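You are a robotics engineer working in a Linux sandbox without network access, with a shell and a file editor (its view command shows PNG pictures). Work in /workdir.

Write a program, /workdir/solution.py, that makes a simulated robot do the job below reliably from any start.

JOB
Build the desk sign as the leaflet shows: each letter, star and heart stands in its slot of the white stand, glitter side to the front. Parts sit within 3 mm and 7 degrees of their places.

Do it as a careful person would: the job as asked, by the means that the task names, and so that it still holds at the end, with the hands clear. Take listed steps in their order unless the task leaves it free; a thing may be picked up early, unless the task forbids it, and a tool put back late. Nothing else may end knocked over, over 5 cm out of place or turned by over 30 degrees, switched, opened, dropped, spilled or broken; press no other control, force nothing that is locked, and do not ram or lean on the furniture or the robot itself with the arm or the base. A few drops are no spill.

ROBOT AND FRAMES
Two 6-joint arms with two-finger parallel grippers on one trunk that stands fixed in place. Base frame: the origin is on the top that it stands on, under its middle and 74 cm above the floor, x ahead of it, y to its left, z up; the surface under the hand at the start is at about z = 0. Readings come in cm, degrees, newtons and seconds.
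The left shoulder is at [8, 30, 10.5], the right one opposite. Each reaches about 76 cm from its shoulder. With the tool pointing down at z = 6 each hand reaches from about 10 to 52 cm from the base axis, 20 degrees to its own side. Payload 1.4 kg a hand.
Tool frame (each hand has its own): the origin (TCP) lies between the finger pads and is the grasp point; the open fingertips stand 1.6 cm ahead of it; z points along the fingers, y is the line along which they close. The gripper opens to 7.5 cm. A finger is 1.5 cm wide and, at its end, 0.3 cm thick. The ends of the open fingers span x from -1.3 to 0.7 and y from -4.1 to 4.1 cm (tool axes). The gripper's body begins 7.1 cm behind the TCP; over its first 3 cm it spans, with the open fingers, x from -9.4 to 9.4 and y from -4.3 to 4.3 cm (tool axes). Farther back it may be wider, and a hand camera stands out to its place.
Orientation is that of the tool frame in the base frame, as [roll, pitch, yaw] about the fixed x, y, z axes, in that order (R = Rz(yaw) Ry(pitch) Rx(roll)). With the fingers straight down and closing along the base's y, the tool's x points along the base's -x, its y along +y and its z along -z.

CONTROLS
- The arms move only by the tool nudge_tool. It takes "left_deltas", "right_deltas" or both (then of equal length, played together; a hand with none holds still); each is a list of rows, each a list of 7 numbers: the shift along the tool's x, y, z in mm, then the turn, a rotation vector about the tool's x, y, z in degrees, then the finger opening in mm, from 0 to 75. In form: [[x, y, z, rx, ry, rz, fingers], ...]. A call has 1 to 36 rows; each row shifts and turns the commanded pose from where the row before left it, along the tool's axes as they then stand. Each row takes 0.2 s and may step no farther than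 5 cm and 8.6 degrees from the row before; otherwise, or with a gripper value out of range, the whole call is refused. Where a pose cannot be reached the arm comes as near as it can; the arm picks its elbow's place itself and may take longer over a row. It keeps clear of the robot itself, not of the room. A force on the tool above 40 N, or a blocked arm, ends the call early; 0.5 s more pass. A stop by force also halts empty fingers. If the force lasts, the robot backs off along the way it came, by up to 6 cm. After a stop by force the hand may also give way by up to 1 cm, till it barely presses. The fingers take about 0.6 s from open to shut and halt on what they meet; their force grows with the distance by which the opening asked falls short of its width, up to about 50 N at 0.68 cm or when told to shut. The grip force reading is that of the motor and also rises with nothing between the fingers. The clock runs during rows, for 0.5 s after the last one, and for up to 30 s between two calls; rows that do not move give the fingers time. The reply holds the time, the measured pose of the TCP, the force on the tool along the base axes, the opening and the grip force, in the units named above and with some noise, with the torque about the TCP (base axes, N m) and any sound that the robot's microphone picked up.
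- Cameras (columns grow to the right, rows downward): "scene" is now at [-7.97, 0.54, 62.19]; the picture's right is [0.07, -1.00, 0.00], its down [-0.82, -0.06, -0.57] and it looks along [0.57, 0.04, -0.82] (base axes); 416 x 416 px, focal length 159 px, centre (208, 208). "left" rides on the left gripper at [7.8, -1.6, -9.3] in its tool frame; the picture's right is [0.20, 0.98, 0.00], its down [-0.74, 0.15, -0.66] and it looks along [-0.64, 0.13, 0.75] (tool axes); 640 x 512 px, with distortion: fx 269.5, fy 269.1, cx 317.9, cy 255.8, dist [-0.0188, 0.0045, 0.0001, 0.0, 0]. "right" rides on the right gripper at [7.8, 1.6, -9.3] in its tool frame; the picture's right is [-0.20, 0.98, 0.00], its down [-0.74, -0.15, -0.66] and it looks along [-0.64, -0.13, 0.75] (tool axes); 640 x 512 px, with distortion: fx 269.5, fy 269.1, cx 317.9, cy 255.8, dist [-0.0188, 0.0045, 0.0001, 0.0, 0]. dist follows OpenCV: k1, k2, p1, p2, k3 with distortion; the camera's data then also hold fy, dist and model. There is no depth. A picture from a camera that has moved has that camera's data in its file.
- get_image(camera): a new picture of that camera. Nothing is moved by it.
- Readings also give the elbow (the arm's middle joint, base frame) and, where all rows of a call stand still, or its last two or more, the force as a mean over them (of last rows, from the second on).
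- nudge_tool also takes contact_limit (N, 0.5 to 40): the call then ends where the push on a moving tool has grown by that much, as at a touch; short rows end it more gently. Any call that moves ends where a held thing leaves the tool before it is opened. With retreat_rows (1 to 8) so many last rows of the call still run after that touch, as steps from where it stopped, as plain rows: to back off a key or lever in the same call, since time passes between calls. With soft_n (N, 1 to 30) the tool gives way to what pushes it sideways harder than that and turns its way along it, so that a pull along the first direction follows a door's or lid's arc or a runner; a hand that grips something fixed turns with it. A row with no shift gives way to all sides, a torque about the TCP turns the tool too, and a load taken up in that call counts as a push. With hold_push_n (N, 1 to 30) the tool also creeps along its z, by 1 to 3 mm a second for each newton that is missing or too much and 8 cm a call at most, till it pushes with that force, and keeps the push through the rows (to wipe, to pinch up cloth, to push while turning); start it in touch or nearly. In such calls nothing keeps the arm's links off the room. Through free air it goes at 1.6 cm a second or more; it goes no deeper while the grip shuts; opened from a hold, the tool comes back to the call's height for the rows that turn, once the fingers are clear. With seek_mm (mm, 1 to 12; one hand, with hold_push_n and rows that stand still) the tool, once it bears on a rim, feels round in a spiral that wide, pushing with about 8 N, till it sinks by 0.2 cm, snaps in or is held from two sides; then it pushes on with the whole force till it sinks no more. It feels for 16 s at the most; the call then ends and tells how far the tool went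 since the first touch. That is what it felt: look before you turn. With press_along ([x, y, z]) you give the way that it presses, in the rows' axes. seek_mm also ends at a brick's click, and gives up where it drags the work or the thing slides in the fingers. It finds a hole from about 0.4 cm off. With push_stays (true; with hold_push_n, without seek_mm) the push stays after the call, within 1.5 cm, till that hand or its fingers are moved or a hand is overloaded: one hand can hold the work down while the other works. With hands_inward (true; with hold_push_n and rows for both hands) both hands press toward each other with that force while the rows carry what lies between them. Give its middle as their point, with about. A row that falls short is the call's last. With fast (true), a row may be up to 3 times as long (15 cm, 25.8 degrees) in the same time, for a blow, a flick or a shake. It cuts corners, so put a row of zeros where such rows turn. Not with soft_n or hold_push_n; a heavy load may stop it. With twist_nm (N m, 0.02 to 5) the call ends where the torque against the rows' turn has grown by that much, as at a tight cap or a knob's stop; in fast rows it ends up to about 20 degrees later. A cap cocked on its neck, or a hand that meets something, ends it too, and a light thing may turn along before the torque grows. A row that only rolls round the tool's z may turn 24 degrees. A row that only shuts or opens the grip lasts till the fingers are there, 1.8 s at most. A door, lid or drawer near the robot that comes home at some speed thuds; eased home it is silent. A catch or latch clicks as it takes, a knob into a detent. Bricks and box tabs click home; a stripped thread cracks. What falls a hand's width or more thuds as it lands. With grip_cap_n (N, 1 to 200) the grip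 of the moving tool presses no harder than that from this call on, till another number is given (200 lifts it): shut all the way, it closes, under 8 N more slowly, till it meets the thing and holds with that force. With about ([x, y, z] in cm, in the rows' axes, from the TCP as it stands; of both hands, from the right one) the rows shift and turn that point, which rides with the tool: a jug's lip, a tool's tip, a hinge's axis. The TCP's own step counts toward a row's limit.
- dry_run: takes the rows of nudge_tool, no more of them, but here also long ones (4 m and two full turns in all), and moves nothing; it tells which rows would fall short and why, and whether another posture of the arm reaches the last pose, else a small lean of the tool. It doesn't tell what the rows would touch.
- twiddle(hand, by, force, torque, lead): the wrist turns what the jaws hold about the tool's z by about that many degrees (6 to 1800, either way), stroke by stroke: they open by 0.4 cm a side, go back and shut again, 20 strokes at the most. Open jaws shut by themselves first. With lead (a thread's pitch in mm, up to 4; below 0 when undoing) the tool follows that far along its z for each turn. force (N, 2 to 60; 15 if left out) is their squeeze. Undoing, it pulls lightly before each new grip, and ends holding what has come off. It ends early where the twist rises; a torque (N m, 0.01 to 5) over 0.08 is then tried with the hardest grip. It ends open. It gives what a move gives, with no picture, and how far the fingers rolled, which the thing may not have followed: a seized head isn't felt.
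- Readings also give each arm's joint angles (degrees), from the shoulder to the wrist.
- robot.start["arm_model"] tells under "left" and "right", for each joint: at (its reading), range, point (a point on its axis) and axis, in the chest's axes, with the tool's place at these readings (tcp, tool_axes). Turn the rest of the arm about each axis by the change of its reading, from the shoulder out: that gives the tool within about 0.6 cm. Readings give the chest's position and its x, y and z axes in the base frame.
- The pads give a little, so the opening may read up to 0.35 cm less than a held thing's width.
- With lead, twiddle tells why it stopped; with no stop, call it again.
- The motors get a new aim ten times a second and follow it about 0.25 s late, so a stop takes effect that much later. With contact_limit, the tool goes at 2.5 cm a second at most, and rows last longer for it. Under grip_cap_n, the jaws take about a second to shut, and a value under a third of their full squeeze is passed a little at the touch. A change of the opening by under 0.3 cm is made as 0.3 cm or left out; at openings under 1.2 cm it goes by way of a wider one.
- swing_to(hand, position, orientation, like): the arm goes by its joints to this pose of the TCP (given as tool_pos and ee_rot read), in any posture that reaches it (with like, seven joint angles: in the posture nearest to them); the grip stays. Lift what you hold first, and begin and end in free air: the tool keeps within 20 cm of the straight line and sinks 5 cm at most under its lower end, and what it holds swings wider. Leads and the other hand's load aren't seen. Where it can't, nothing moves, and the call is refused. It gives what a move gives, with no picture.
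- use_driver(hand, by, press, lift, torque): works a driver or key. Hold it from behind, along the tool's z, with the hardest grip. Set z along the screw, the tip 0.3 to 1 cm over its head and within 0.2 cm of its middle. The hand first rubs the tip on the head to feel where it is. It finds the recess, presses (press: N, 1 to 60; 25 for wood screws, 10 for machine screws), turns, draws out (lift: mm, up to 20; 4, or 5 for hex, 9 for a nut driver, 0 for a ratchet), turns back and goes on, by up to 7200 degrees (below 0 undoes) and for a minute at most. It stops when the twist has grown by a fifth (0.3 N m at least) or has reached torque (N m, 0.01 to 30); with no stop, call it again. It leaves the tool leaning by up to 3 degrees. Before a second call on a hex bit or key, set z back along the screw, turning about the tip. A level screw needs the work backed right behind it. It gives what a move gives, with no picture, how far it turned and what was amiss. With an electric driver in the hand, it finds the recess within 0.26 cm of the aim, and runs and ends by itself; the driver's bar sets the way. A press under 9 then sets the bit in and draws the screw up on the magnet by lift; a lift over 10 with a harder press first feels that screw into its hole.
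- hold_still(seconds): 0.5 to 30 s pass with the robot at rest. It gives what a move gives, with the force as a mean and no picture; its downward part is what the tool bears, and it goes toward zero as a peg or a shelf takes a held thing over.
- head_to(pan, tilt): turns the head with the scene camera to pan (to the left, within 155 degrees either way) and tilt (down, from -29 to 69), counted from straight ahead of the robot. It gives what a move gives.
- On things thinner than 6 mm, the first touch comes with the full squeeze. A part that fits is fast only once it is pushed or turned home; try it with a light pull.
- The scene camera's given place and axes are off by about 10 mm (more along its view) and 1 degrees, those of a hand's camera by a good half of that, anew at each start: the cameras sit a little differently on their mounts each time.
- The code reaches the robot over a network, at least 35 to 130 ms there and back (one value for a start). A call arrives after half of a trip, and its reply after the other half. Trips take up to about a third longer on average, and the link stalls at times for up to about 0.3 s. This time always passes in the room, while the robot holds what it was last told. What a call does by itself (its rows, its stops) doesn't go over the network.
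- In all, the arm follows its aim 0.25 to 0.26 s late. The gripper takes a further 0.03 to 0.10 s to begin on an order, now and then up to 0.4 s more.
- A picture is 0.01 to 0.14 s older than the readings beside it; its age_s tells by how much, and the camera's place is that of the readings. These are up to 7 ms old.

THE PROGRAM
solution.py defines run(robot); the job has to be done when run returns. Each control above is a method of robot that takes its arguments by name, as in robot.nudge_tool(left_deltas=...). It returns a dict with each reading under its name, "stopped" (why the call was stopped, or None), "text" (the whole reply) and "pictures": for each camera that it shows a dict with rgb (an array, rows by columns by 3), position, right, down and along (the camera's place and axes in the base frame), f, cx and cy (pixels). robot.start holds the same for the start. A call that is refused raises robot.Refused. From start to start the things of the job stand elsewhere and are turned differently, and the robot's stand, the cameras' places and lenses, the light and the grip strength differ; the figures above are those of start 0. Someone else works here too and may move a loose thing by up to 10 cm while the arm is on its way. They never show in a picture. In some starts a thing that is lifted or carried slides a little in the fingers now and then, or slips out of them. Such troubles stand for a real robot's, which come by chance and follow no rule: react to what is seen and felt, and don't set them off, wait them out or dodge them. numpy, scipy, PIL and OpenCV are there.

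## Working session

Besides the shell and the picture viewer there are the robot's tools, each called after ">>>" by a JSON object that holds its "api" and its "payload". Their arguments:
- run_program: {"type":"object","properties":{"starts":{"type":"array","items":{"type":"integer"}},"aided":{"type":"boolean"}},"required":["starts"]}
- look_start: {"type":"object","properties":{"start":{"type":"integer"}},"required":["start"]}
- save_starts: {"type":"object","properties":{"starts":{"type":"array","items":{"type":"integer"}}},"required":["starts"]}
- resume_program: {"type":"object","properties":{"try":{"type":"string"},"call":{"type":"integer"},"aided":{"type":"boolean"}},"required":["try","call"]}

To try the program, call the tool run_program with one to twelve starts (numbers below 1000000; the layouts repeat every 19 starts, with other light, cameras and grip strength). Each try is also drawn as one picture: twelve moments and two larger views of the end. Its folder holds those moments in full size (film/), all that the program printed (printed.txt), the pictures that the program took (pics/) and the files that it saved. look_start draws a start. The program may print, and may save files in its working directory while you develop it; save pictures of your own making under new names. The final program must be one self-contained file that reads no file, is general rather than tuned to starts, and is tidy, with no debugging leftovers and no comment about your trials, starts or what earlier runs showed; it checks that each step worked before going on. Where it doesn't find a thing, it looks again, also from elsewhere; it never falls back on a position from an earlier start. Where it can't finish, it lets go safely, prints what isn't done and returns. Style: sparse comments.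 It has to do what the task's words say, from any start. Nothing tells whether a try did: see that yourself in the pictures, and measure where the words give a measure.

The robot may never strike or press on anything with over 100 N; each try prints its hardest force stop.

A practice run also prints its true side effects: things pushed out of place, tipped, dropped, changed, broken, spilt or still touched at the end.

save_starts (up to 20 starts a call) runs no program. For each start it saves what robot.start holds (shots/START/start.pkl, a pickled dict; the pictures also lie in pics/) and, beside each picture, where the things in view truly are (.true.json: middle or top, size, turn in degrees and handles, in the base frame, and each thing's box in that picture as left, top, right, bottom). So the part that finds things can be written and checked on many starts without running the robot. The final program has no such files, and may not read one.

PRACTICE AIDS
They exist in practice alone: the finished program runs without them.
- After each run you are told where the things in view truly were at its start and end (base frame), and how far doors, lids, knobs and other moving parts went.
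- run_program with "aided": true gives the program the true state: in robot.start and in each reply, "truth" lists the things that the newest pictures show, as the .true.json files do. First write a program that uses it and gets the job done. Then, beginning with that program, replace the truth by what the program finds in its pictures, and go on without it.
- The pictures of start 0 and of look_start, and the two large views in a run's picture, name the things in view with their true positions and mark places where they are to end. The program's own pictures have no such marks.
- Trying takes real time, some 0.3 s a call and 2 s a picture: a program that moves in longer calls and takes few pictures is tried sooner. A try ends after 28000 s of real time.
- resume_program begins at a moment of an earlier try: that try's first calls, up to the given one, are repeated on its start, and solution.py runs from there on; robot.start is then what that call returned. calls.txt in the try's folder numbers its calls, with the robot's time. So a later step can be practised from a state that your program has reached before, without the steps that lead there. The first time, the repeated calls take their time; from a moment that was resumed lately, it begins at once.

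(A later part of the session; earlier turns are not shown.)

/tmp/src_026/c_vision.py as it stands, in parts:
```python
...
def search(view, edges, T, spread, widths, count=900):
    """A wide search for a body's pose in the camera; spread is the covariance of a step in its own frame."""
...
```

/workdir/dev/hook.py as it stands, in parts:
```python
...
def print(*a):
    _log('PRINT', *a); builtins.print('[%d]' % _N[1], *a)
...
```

```bash
cd /workdir/runs; python - <<'E'
import re,glob,numpy as np
R=[]
for f in sorted(glob.glob('02[1367]_start*/log.txt')):
    if '026_start139' in f or '027_start128' in f: continue
    L=open(f).read().split('\n');seq=[];true=''
    for l in L:
        m=re.search(r'foot \[\s*(\S+)\s+(\S+)\s+(\S+).*cmd-read \[\s*(\S+)\s+(\S+)\s+(\S+?)\s*\] F \[\S+ \S+ (\S+)\]',l)
        t=re.search(r'true (\[.*\] tilt \S+)',l)
        if t: true=t[1]
        if m and float(m[3])<14.5 and float(m[6])<-1.5 or m and float(m[3])<10: seq.append((float(m[3]),float(m[7])))
        elif seq:
            R.append((f[:12],l[:6],seq,true));seq=[]
z=np.array([r[2][-1][0] for r in R])
print(np.histogram(z,np.arange(-3,16))[0])
for r in R:
    if 2.5<r[2][-1][0]<11.2: print(*r)
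E
grep -v 'foot\|settled' 027_start128/log.txt | awk -F'[][]' '$2>=70 && $2<=150' | cut -c1-130 | head -50
```

```text
[  1   5 114 126  24  11  11   7   6   6   2   9   5  24 108  49   9   8]
021_start120 [181]  [(10.6, 6.6)] 
021_start120 [305]  [(11.1, 3.4)] 
021_start121 [70]   [(4.78, 2.0), (3.62, 6.0), (3.49, 7.9)] 
021_start121 [111]  [(7.25, 3.5), (6.46, 8.8), (6.01, 13.2)] 
021_start121 [112]  [(6.86, -0.8)] 
021_start121 [132]  [(8.83, 5.9), (8.06, 13.3)] 
021_start121 [133]  [(7.47, 18.0)] 
021_start121 [134]  [(8.42, 3.9)] 
021_start121 [154]  [(9.97, 8.9), (9.34, 13.7)] 
021_start121 [155]  [(8.45, 21.4)] 
021_start121 [156]  [(9.21, 8.7)] 
021_start121 [371]  [(4.52, 1.6), (3.51, 5.9), (2.77, 9.8)] 
021_start122 [92]   [(8.55, 1.7), (4.11, 6.9), (4.12, 9.9)] 
021_start122 [93] I [(8.7, -1.3)] 
021_start122 [901]  [(10.97, 7.0)] 
021_start122 [923]  [(11.19, 6.1)] 
021_start122 [1103] [(11.1, 4.9)] 
021_start122 [1109] [(10.94, 7.8)] 
021_start122 [1117] [(10.92, 6.3)] 
021_start122 [1124] [(10.78, 7.9)] 
021_start122 [1131] [(10.96, 5.9)] 
021_start122 [1139] [(10.9, 5.4)] 
021_start122 [1147] [(10.86, 6.8)] 
021_start122 [1155] [(10.95, 5.0)] 
021_start122 [1163] [(10.8, 7.1)] 
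021_start122 [1171] [(10.89, 4.4)] 
021_start122 [1288] [(5.8, 2.9), (5.72, 8.3), (5.59, 15.0)] 
021_start122 [1289] [(6.12, -1.3)] 
021_start122 [1308] [(6.5, 0.8), (4.79, 5.9), (4.73, 10.2)] 
021_start122 [1373] [(4.79, 1.5), (3.4, 6.6), (3.33, 10.6)] 
021_start124 [65]   [(11.13, 7.1)] 
021_start125 [39]   [(11.03, 5.0)] 
021_start126 [162]  [(4.53, 2.1), (4.27, 6.1), (4.22, 8.4)] 
021_start126 [236]  [(5.12, 4.8), (4.67, 6.7), (3.8, 9.9), (9.66, -1.9)] 
021_start126 [257]  [(6.08, 3.6), (5.01, 6.7), (4.51, 13.0)] 
021_start126 [258]  [(7.09, -1.5)] 
021_start127 [165]  [(5.57, 0.4), (4.65, 6.3), (4.27, 11.0)] 
021_start127 [186]  [(3.61, 2.6), (3.4, 7.4), (3.02, 9.8)] 
023_start106 [59]   [(11.09, 6.1)] [-1.62 -1.23  1.18] tilt 0/0
023_start106 [64]   [(10.87, 6.5)] [-1.2  -0.96  0.5 ] tilt 0/0
023_start106 [70]   [(10.83, 7.5)] [-1.93 -1.05  0.96] tilt 0/0
023_start121 [75]   [(6.1, 2.5), (5.83, 7.9), (5.5, 9.9)] [ 0.11 -0.81 -0.45] tilt 1/1
023_start121 [189]  [(10.94, 5.1)] [ 2.74  0.08 -0.31] tilt 5/0
023_start121 [196]  [(10.79, 8.1)] [ 3.06 -0.1  -0.41] tilt 5/0
023_start121 [201]  [(10.97, 7.8)] [ 2.88 -0.06 -0.75] tilt 5/0
023_start121 [212]  [(10.7, 9.1)] [ 2.54  0.1  -0.06] tilt 5/0
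023_start121 [386]  [(9.36, 5.6), (8.85, 12.3)] [-2.63 -0.13  0.69] tilt 6/0
023_start121 [387]  [(8.19, 19.6)] [-2.63 -0.13  0.69] tilt 6/0
023_start121 [388]  [(8.96, 5.6)] [-2.63 -0.13  0.69] tilt 6/0
023_start121 [414]  [(4.95, 0.4), (3.48, 8.7), (3.14, 12.4)] [ 0.12 -0.32 -4.09] tilt 1/0
023_start122 [54]   [(10.54, 4.8)] [-0.24  0.98 -1.02] tilt 13/0
023_start122 [312]  [(6.14, 0.7), (6.25, 4.8), (6.17, 9.4), (9.26, -1.6)] [ 0.89  0.96 -5.44] tilt 1/0
023_start122 [458]  [(4.29, 0.2), (4.11, 7.8), (3.96, 13.4)] [ 0.35 -0.54 -4.08] tilt 1/1
023_start122 [459]  [(8.13, -1.6)] [ 0.35 -0.54 -4.08] tilt 1/1
023_start122 [728]  [(5.54, 2.4), (5.29, 7.2), (5.24, 11.0), (8.01, -1.1)] [ 0.83 -0.72 -5.44] tilt 3/0
026_start128 [180]  [(5.15, 1.1), (2.9, 3.7), (2.55, 6.0)] 
026_start128 [312]  [(10.73, 6.6)] 
026_start129 [273]  [(11.02, 3.4)] 
026_start130 [57]   [(4.93, 0.6), (4.14, 2.8), (4.04, 4.8)] 
026_start130 [419]  [(10.51, 4.1)] 
026_start130 [429]  [(10.79, 5.7)] 
026_start130 [497]  [(6.7, 3.3), (5.99, 10.0)] 
026_start130 [498]  [(5.28, 15.1)] 
026_start130 [499]  [(6.47, -1.8)] 
026_start132 [57]   [(4.79, 1.2), (4.64, 5.4), (4.62, 6.9)] 
026_start132 [212]  [(9.32, 1.4), (2.82, 5.1), (2.94, 6.1)] 
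026_start132 [491]  [(4.93, 0.9), (2.82, 6.4), (2.6, 10.8)] 
026_start133 [234]  [(3.59, -0.1), (3.02, 2.9), (2.79, 4.8)] 
026_start137 [214]  [(6.41, 3.7), (6.2, 10.5), (5.92, 17.5)] 
026_start137 [215]  [(6.79, -1.6)] 
026_start137 [274]  [(3.49, 1.5), (3.22, 3.8), (3.05, 5.9)] 
026_start138 [90]   [(4.44, 3.4), (3.85, 3.3), (3.4, 5.8)] 
026_start138 [169]  [(4.04, 2.0), (3.68, 5.5), (3.14, 5.0)] 
026_start138 [194]  [(5.44, 0.3), (4.33, 7.4), (3.87, 11.4)] 
026_start138 [295]  [(10.44, 6.9)] 
026_start138 [300]  [(10.58, 7.0)] 
027_start134 [113]  [(10.08, 6.1), (9.02, 13.6)] [-1.47  0.16 -1.45] tilt 0/0
027_start139 [215]  [(10.88, 9.6)] [1.19 0.27 0.44] tilt 0/0
027_start139 [289]  [(4.29, 1.6), (3.5, 4.6), (3.15, 8.4)] [ 0.61 -0.2  -4.23] tilt 0/0
027_start139 [411]  [(6.72, 2.8), (5.99, 9.7), (5.19, 12.9)] [ 1.32 -0.36 -5.53] tilt 5/0
027_start139 [412]  [(6.05, 0.0)] [ 1.32 -0.36 -5.53] tilt 5/0
027_start139 [526]  [(4.34, 0.5), (3.56, 9.2), (3.03, 13.6)] [-1.26  0.86 -3.79] tilt 1/0
[71]   v017 right sta:185/1.00 hol:91/0.87 hol:30/0.96 boa:22/1.00 
[74]   v018 right sta:162/0.98 hol:85/0.73 hol:28/0.96 boa:17/1.00 
[77]   v019 right sta:75/0.77 hol:78/0.70 hol:23/0.99 boa:13/0.84 
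[78]   closed 1.15 [-0.01 -0.71  0.37 -0.06 -0.06  0.03]
[79]   v020 right sta:4/0.42 hol:83/0.76 boa:18/0.98 O:18/0.95 | grip d [-0.22  0.2  -0.   -0.06] sd [0.44 0.24 0.55] 
[81]   v021 right sta:5/0.84 hol:102/0.76 boa:22/1.00 O:20/0.84 | grip d [ 0.01 -0.    0.02 -0.  ] sd [0.57 0.33 0.7 ]  true [0.56
[81] PLACE O 5 0
[84]   v022 right sta:151/0.73 boa:29/0.92 O:21/0.72 !hol:35/0.37 !T:58/0.24 | grip d [ 0.    0.   -0.03 -0.  ] sd [0.58 0.34 0.71
[87]   v023 right sta:137/0.72 hol:26/0.43 boa:28/0.91 !O:22/0.40 !T:15/0.13 | grip d [ 0.  0. -0. -0.] sd [0.6  0.36 0.73]  true 
[87] INSPECT True
[93]   v024 left hol:74/0.92 boa:12/0.69 !O:50/0.13 !S:27/0.36 | grip d [-0.01  0.   -0.01 -0.  ] sd [0.6  0.36 0.73]  true [-28.4
[93]   v024 left hol:77/0.93 boa:10/0.89 O:101/0.40 !S:30/0.38 | grip d [-1.25 -0.01  0.81  1.43] sd [1.19 1.25 0.87]  true [  3.1
[93]   refit False [0. 0. 0. 0. 0. 0.]
[96]   v025 left hol:24/1.00 boa:16/0.79 !O:64/0.03 | grip d [-0.  0. -0. -0.] sd [0.6  0.36 0.73]  true [-27.98 -21.72 -34.74] ti
[96]   v025 left hol:23/1.00 boa:16/1.00 !O:108/0.26 !S:21/0.33 | grip d [-0.  0. -0. -0.] sd [4.9  3.42 4.07]  true [  5.8  -21.7
[96]   refit False [0. 0. 0. 0. 0. 0.]
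[99]   v026 left hol:83/0.95 boa:12/0.74 !O:46/0.00 | grip d [-0.  0. -0.  0.] sd [0.6  0.36 0.73]  true [-27.97 -21.73 -34.74] ti
[99]   v026 left hol:84/0.95 boa:11/0.85 !O:92/0.29 | grip d [-0.  0. -0.  0.] sd [5.42 3.   4.07]  true [  4.57 -21.72  -0.46] ti
[99]   refit False [0. 0. 0. 0. 0. 0.]
[102]   v027 left hol:26/0.99 boa:16/0.82 !O:60/0.02 | grip d [-0.  0. -0. -0.] sd [0.6  0.36 0.73]  true [-27.97 -21.73 -34.74] t
[102]   v027 left hol:26/0.99 boa:15/0.97 !O:106/0.25 | grip d [-0.  0. -0. -0.] sd [4.99 3.35 4.07]  true [  5.51 -21.72  -3.15] 
[102]   refit False [0. 0. 0. 0. 0. 0.]
[103]   v028 right sta:175/0.67 hol:4/0.00 boa:22/0.70 O:22/0.42 !hol:64/0.34 !V:55/0.05 !T:52/0.21 !E:26/0.04 !blu:17/0.39 !U:30/
[110]   v029 left hol:54/1.00 boa:9/0.74 !O:49/0.03 !S:20/0.38 | grip d [-0.    0.   -0.01 -0.  ] sd [0.6  0.36 0.73]  true [-29. 
[110]   v029 left hol:54/1.00 boa:9/0.74 !O:98/0.24 !S:23/0.37 | grip d [-0.  0. -0. -0.] sd [5.49 3.01 4.07]  true [  3.53 -26.89
[110]   refit False [0. 0. 0. 0. 0. 0.]
[113]   v030 left boa:17/0.95 !O:60/0.11 !hea:23/0.22 | grip d [-0.  0. -0. -0.] sd [0.6  0.36 0.73]  true [-29.   -26.91 -36.99] 
[113]   v030 left boa:17/0.98 !O:117/0.16 !hea:23/0.22 | grip d [-0.  0. -0. -0.] sd [5.42 3.15 4.07]  true [  4.94 -26.89  -1.7 ]
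[113]   refit False [0. 0. 0. 0. 0. 0.]
[116]   v031 left hol:57/1.00 boa:9/0.74 !O:51/0.07 !S:21/0.40 | grip d [-0.  0. -0. -0.] sd [0.6  0.36 0.73]  true [-28.94 -27.64
[116]   v031 left hol:57/1.00 boa:10/0.71 !O:86/0.23 !S:19/0.39 | grip d [-0.  0. -0. -0.] sd [5.83 2.65 4.07]  true [  6.72 -27.6
[116]   refit False [0. 0. 0. 0. 0. 0.]
[119]   v032 left boa:17/0.95 !O:54/0.11 | grip d [ 0. -0.  0. -0.] sd [0.6  0.36 0.73]  true [-28.94 -27.64 -36.32] tilt 48/47
[119]   v032 left boa:17/0.98 !O:110/0.17 | grip d [ 0. -0.  0. -0.] sd [5.56 3.08 4.07]  true [  6.17 -27.63  -0.45] tilt 48/47
[119]   refit False [0. 0. 0. 0. 0. 0.]
[120]   v033 right sta:89/0.73 boa:20/0.74 O:22/0.42 !hol:33/0.36 !V:91/0.26 !E:31/0.39 !A:30/0.00 !T:14/0.19 !U:54/0.35 | grip d 
[127]   v034 left sta:15/0.67 hol:58/0.98 boa:15/0.79 !O:50/0.04 | grip d [ 0. -0.  0.  0.] sd [0.6  0.36 0.73]  true [-28.43 -26.
[127]   v034 left sta:15/0.92 hol:57/0.98 boa:15/0.83 !O:106/0.21 | grip d [ 0. -0.  0. -0.] sd [5.43 3.46 4.07]  true [ 14.45 -26
[127]   refit False [0. 0. 0. 0. 0. 0.]
[130]   v035 left hol:87/0.97 boa:14/0.80 !O:38/0.05 | grip d [-0. -0.  0.  0.] sd [0.6  0.36 0.73]  true [-28.42 -26.69 -34.37] t
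[130]   v035 left hol:88/0.98 boa:14/0.87 !O:82/0.31 | grip d [-0. -0. -0. -0.] sd [4.79 3.09 4.07]  true [  3.42 -26.68  -8.35] t
[130]   refit False [0. 0. 0. 0. 0. 0.]
[133]   v036 left sta:14/0.78 hol:56/0.97 boa:15/0.76 !O:50/0.04 | grip d [ 0. -0.  0.  0.] sd [0.6  0.36 0.73]  true [-28.37 -26.
[133]   v036 left sta:14/0.93 hol:56/0.97 boa:14/0.85 !O:114/0.11 | grip d [ 0. -0.  0. -0.] sd [4.7  3.26 4.07]  true [  5.93 -26
[133]   refit False [0. 0. 0. 0. 0. 0.]
[136]   v037 left hol:77/0.97 boa:14/0.78 !O:39/0.13 | grip d [-0.  0.  0.  0.] sd [0.6  0.36 0.73]  true [-28.36 -26.66 -34.3 ] t
[136]   v037 left hol:80/0.96 boa:15/0.84 !O:73/0.37 | grip d [-0.  0. -0. -0.] sd [4.77 3.11 4.07]  true [  3.4  -26.65  -8.24] t
[136]   refit False [0. 0. 0. 0. 0. 0.]
[137]   v038 right sta:219/0.73 boa:29/0.76 !hol:12/0.00 !hol:66/0.30 !V:38/0.18 !O:22/0.38 !E:27/0.00 !S:38/0.15 !A:53/0.08 | gri
[139] PLACE O 5 0
```

```bash
cd /workdir/runs; grep -v 'foot\|settled' 027_start128/log.txt | awk -F'[][]' '$2>=2195 && $2<=2270' | cut -c1-150 | head -60; grep -v 'settled' 027_start134/log.txt | awk -F'[][]' '$2>=100 && $2<=125' | cut -c1-190
```

```text
[2195]   v604 left hol:129/1.00 boa:16/0.78 
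[2198]   v605 left sta:4/0.39 hol:115/1.00 boa:14/0.78 
[2201]   v606 left sta:4/0.63 hol:98/0.98 boa:11/0.85 
[2202]   closed 1.15 [ 0.06 -1.31  0.01  0.27  0.06 -0.22]
[2203]   v607 left sta:4/0.63 hol:69/1.00 boa:13/0.88 U:18/0.68 | grip d [-0.17  0.02  0.01 -0.02] sd [0.42 0.26 0.52] 
[2205]   v608 left sta:5/0.52 hol:86/0.97 boa:14/1.00 U:14/0.78 | grip d [-0.01  0.    0.01  0.  ] sd [0.55 0.34 0.68]  true [-1.49 -0.95 -0.72] tilt 
[2205] BUMP stand 6 6.3214496183680975
[2205] PLACE U 6 0
[2209]   v609 left hol:78/0.92 boa:23/0.89 U:17/0.75 !sta:125/0.05 !red:44/0.00 !V:57/0.00 | grip d [ 0.  0. -0. -0.] sd [0.56 0.36 0.69]  true [ 6.76
[2209] PRINT Looking again: the stand isn't where it was.
[2209] SURVEY [np.True_, False, False]
[2214]   v610 scene hol:119/0.98 hol:70/0.87 boa:51/0.99 !sta:147/0.16 !red:67/0.09 !V:50/0.00 !T:53/0.00 !E:52/0.00 !blu:64/0.00 | grip d [ 0.  0. -0
[2214]   find board True [36.95 11.16] -86
[2214]   v610 scene hol:112/0.98 hol:68/0.83 boa:52/0.99 !sta:129/0.22 !red:63/0.14 !V:53/0.00 !T:53/0.00 !E:77/0.00 !blu:51/0.00 | grip d [ 0.  0. -0
[2214]   v610 scene hol:110/0.98 hol:67/0.81 boa:52/1.00 !sta:145/0.19 !red:64/0.20 !V:58/0.00 !T:52/0.00 !E:78/0.00 !blu:60/0.00 | grip d [ 0. -0.  0
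[2214]   v610 scene hol:110/0.98 hol:67/0.81 boa:52/1.00 | grip d [ 0. -0.  0. -0.] sd [0.56 0.36 0.69]  true [ 11.96   2.85 -21.54] tilt 47/48
[2214]   v610 scene sta:169/0.99 hol:110/0.98 hol:66/0.81 boa:52/1.00 | grip d [ 0. -0.  0. -0.] sd [0.56 0.36 0.69]  true [-3.91 -2.49 -3.65] tilt 47
[2214]   v610 scene sta:112/0.58 hol:110/0.98 hol:67/0.81 boa:52/1.00 !T:33/0.23 | grip d [ 0. -0.  0. -0.] sd [0.56 0.36 0.69]  true [ -39.39 -416.23
[2214]   find stand True [30.01 10.72] -87
[2217]   v611 left sta:176/0.99 hol:18/1.00 hol:136/1.00 boa:25/1.00 !U:12/0.36 | grip d [ 0.01 -0.    0.   -0.  ] sd [0.56 0.36 0.69]  true [-0.97  0
[2217]   find stand True [29.86 10.74] -87
[2222]   v612 right sta:184/0.69 boa:33/0.85 !hol:40/0.04 !hol:124/0.28 !red:71/0.00 !T:70/0.14 !U:41/0.05 !S:62/0.06 !A:37/0.00 | grip d [ 0.  0. -0.
[2222]   v612 right boa:33/0.85 !hol:42/0.04 !hol:151/0.25 !U:42/0.05 !S:61/0.08 !A:35/0.00 | grip d [-0.  0.  0. -0.] sd [0.56 0.36 0.69]  true [-2.5
[2222]   v612 right sta:186/0.95 hol:8/0.08 boa:33/0.85 U:17/0.76 !hol:149/0.11 !S:23/0.04 !A:35/0.03 | grip d [ 0.37 -0.18 -0.07 -0.18] sd [0.56 0.36
[2222]   v612 right sta:88/0.73 boa:30/0.84 !hol:20/0.13 !hol:148/0.35 !T:70/0.14 !U:40/0.03 !S:12/0.15 !A:35/0.00 !V:88/0.38 | grip d [ 0. -0.  0. -0
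[2222]   find stand True [29.86  5.65] -86
[2222] INSPECT True
[2229]   v613 right sta:41/0.82 boa:21/0.73 !hol:151/0.21 !U:29/0.13 | grip d [ 0.01 -0.   -0.01 -0.01] sd [0.56 0.36 0.68]  true [ 27.74  -4.01 -21.1
[2229]   v613 right sta:45/0.80 boa:22/0.70 U:86/0.80 !hol:156/0.21 | grip d [ 0.62  0.   -0.27 -0.28] sd [1.84 1.81 0.99]  true [0.15 2.1  1.4 ] tilt
[2229]   refit True [ 30.15  -0.01 -22.65   0.14  -4.97   0.01]
[2232]   v614 right sta:4/0.88 boa:21/0.75 U:104/0.66 !hol:76/0.25 | grip d [-0.12  0.02  0.02  0.15] sd [1.8  1.79 0.81]  true [0.15 2.19 1.26] tilt 
[2232]   v614 right sta:4/0.88 boa:21/0.75 U:104/0.66 !hol:75/0.27 | grip d [-0.05  0.01  0.31 -0.04] sd [1.87 1.87 0.94]  true [0.2  2.38 1.08] tilt 
[2232]   refit True [-0.15  0.01  0.13  0.02  0.25 -0.01]
[2235]   v615 right sta:67/0.88 boa:25/0.75 U:53/0.59 !hol:140/0.20 | grip d [ 0.39  0.   -0.09 -0.25] sd [1.82 1.83 0.78]  true [0.44 1.69 0.44] tilt
[2235]   v615 right sta:69/0.91 boa:25/0.72 U:57/0.56 !hol:134/0.20 | grip d [ 0.39 -0.01 -0.01 -0.46] sd [1.86 1.87 0.93]  true [0.32 1.6  0.45] tilt
[2235]   refit False [0. 0. 0. 0. 0. 0.]
[2238]   v616 right sta:5/0.74 boa:22/0.77 U:102/0.67 !hol:65/0.31 | grip d [0.01 0.01 0.   0.05] sd [1.81 1.82 0.71]  true [0.43 1.92 0.43] tilt 46/4
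[2238]   v616 right sta:5/0.74 boa:22/0.77 U:105/0.65 !hol:63/0.34 | grip d [-0.42 -0.01 -0.6   0.26] sd [1.87 1.87 0.93]  true [0.43 2.13 0.28] tilt 
[2238]   refit True [-0.11 -0.    0.14 -0.    0.32  0.01]
[2239]   v617 left  | grip d [0. 0. 0. 0.] sd [1.87 1.87 0.93]  true [0.09 3.24 0.06] tilt 46/48
[2239] PRINT Looking again: the board isn't where it was.
[2239] SURVEY [False, False, True]
[2245]   v618 scene sta:177/0.72 hol:98/0.95 hol:51/1.00 boa:50/1.00 !V:57/0.28 !blu:49/0.12 !U:39/0.00 | grip d [ 0.07 -0.   -0.03 -0.02] sd [1.86 1.
[2245]   find board True [36.66 11.22] -86
[2245]   v618 scene sta:174/0.73 hol:95/0.97 hol:53/0.95 boa:50/1.00 !V:56/0.20 !blu:51/0.12 !U:38/0.00 | grip d [ 0.03  0.   -0.01 -0.01] sd [1.86 1.
[2245]   v618 scene sta:174/0.74 hol:94/0.97 hol:54/0.95 boa:50/1.00 !V:60/0.14 !blu:43/0.09 !U:39/0.00 | grip d [-0.  0.  0. -0.] sd [1.86 1.87 0.93]
[2245]   find holder True [29.2  40.34] -86
[2248]   v619 left sta:175/0.99 boa:33/0.76 !hol:114/0.32 !hol:20/0.10 !U:26/0.04 !hea:70/0.14 | grip d [-0.26 -0.    0.07  0.08] sd [1.86 1.87 0.93] 
[2248]   find stand True [29.97  6.01] -86
[2253]   v620 right sta:38/0.94 boa:23/0.70 !hol:163/0.23 !A:67/0.00 | grip d [-0.03  0.    0.    0.01] sd [1.86 1.87 0.93]  true [-43.53  -5.3   29.1
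[2253]   v620 right sta:38/0.94 boa:27/0.59 | grip d [-0.03  0.    0.    0.01] sd [1.86 1.87 0.93]  true [-43.53  -5.3   29.14] tilt 48/53
[2253]   v620 right sta:38/0.97 hol:169/0.95 boa:27/0.60 | grip d [-0.03  0.    0.01  0.  ] sd [1.86 1.87 0.93]  true [-43.56  -5.38  29.03] tilt 48/5
[2253]   v620 right sta:37/0.97 boa:27/0.59 !hol:171/0.36 !A:71/0.01 | grip d [-0.03  0.    0.    0.01] sd [1.86 1.87 0.93]  true [-43.53  -5.29  29.1
[2253]   find holder True [29.51 35.52] -86
[2253] INSPECT True
[2260]   v621 right sta:60/0.86 hol:108/0.78 boa:28/0.80 !U:52/0.02 | grip d [-0.01  0.    0.    0.01] sd [1.86 1.87 0.93]  true [-19.76  -5.65  27.94
[2260]   v621 right sta:58/0.91 hol:85/0.91 boa:28/0.80 U:7/0.75 | grip d [ 0.63  0.01 -1.12  1.42] sd [2.16 2.46 2.98]  true [ 2.82 -6.29 -1.45] tilt
[2260]   refit False [ 0.  0.  0. -0.  0.  0.]
[2263]   v622 right hol:60/0.94 boa:22/0.67 !U:105/0.17 | grip d [0. 0. 0. 0.] sd [1.86 1.87 0.93]  true [-19.68  -5.61  28.06] tilt 49/47
[2263]   v622 right hol:60/0.94 boa:23/0.75 U:29/0.94 | grip d [-1.12 -0.   -0.2   1.47] sd [1.97 2.35 1.19]  true [-0.41 -1.2   0.24] tilt 49/47
[101] PLACE O 2 0
[104]   v028 left sta:132/0.97 hol:115/0.97 boa:19/0.95 O:31/0.79 | grip d [ 0.07 -0.02 -0.01 -0.  ] sd [0.53 0.48 0.63]  true [-1.54  0.58 -2.16] tilt 1/1
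[107]   v029 left sta:120/0.92 hol:100/1.00 boa:18/1.00 O:17/0.76 | grip d [-0.01  0.   -0.02 -0.01] sd [0.54 0.49 0.64]  true [-1.41 -0.09 -1.53] tilt 1/1
[108]     foot [-0.61  0.82 15.96  0.07  0.42  0.33] cmd-read [ 0.17 -0.85 -1.13] F [1.8, 0.8, 0.8] w 1.12
[109]   v030 left sta:104/1.00 hol:86/0.98 boa:17/0.90 O:10/1.00 | grip d [ 0.    0.01 -0.02 -0.01] sd [0.56 0.5  0.66]  true [-1.47  0.16 -1.45] tilt 0/0
[110]     foot [ 0.75  0.2  17.06  0.11 -0.09 -0.05] cmd-read [-0.25 -0.69 -1.07] F [1.3, 0.1, 0.6] w 1.12
[111]     foot [ 0.33  0.11 17.64  0.05 -0.01 -0.2 ] cmd-read [-0.17 -0.78 -1.66] F [0.3, -0.3, 1.2] w 1.12
[112]     foot [ 1.59  0.12 10.08  0.19 -0.52 -0.19] cmd-read [-0.88 -0.22 -7.67] F [0.0, 1.3, 6.1] w 1.12
[113]     foot [ 1.29 -0.26  9.02  0.36 -1.93 -0.21] cmd-read [  0.46  -0.52 -18.58] F [-5.8, 4.9, 13.6] w 1.12
[113]     !! None [ 0.07 -2.23 -2.32  2.99  0.09  0.26] []
[114]     foot [ 2.24 -0.18 -1.7   0.29 -1.83 -0.07] cmd-read [ -0.46  -0.03 -18.91] F [-6.5, 4.7, 14.1] w 1.12
[114]     !! None [ 0.06 -2.12 -2.52  3.18  0.05  0.11] []
[115]     reply nudge_tool stopped in row 1 (left hand): the force on the tool passed its limit at 40 N (the readings are from after the stop); the commanded pose is now the measured one ['c
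[116]     !! stopped in row 1 (left hand): the force on the tool passed its limit at 40 N (the readings are from after the stop); the commanded pose is now the measured one [ 0.04  0.01 -0.0
[116] PRINT Looking again: the left hand was stopped: stopped in row 1 (left hand): the force on the tool passed its limit at 40 N (the readings are from after the stop); the commanded pose 
[116] SURVEY [False, False, False]
[120]   v031 scene sta:186/0.99 hol:102/1.00 hol:18/0.77 boa:43/1.00 
[120]   find board True [39.33 14.05] -90
[120]   v031 scene sta:178/0.99 hol:88/0.99 hol:16/0.64 boa:43/1.00 
[120] PICK T left 0 15 from 19 t=231
[123]   v032 left hol:50/0.86 boa:12/1.00 
```

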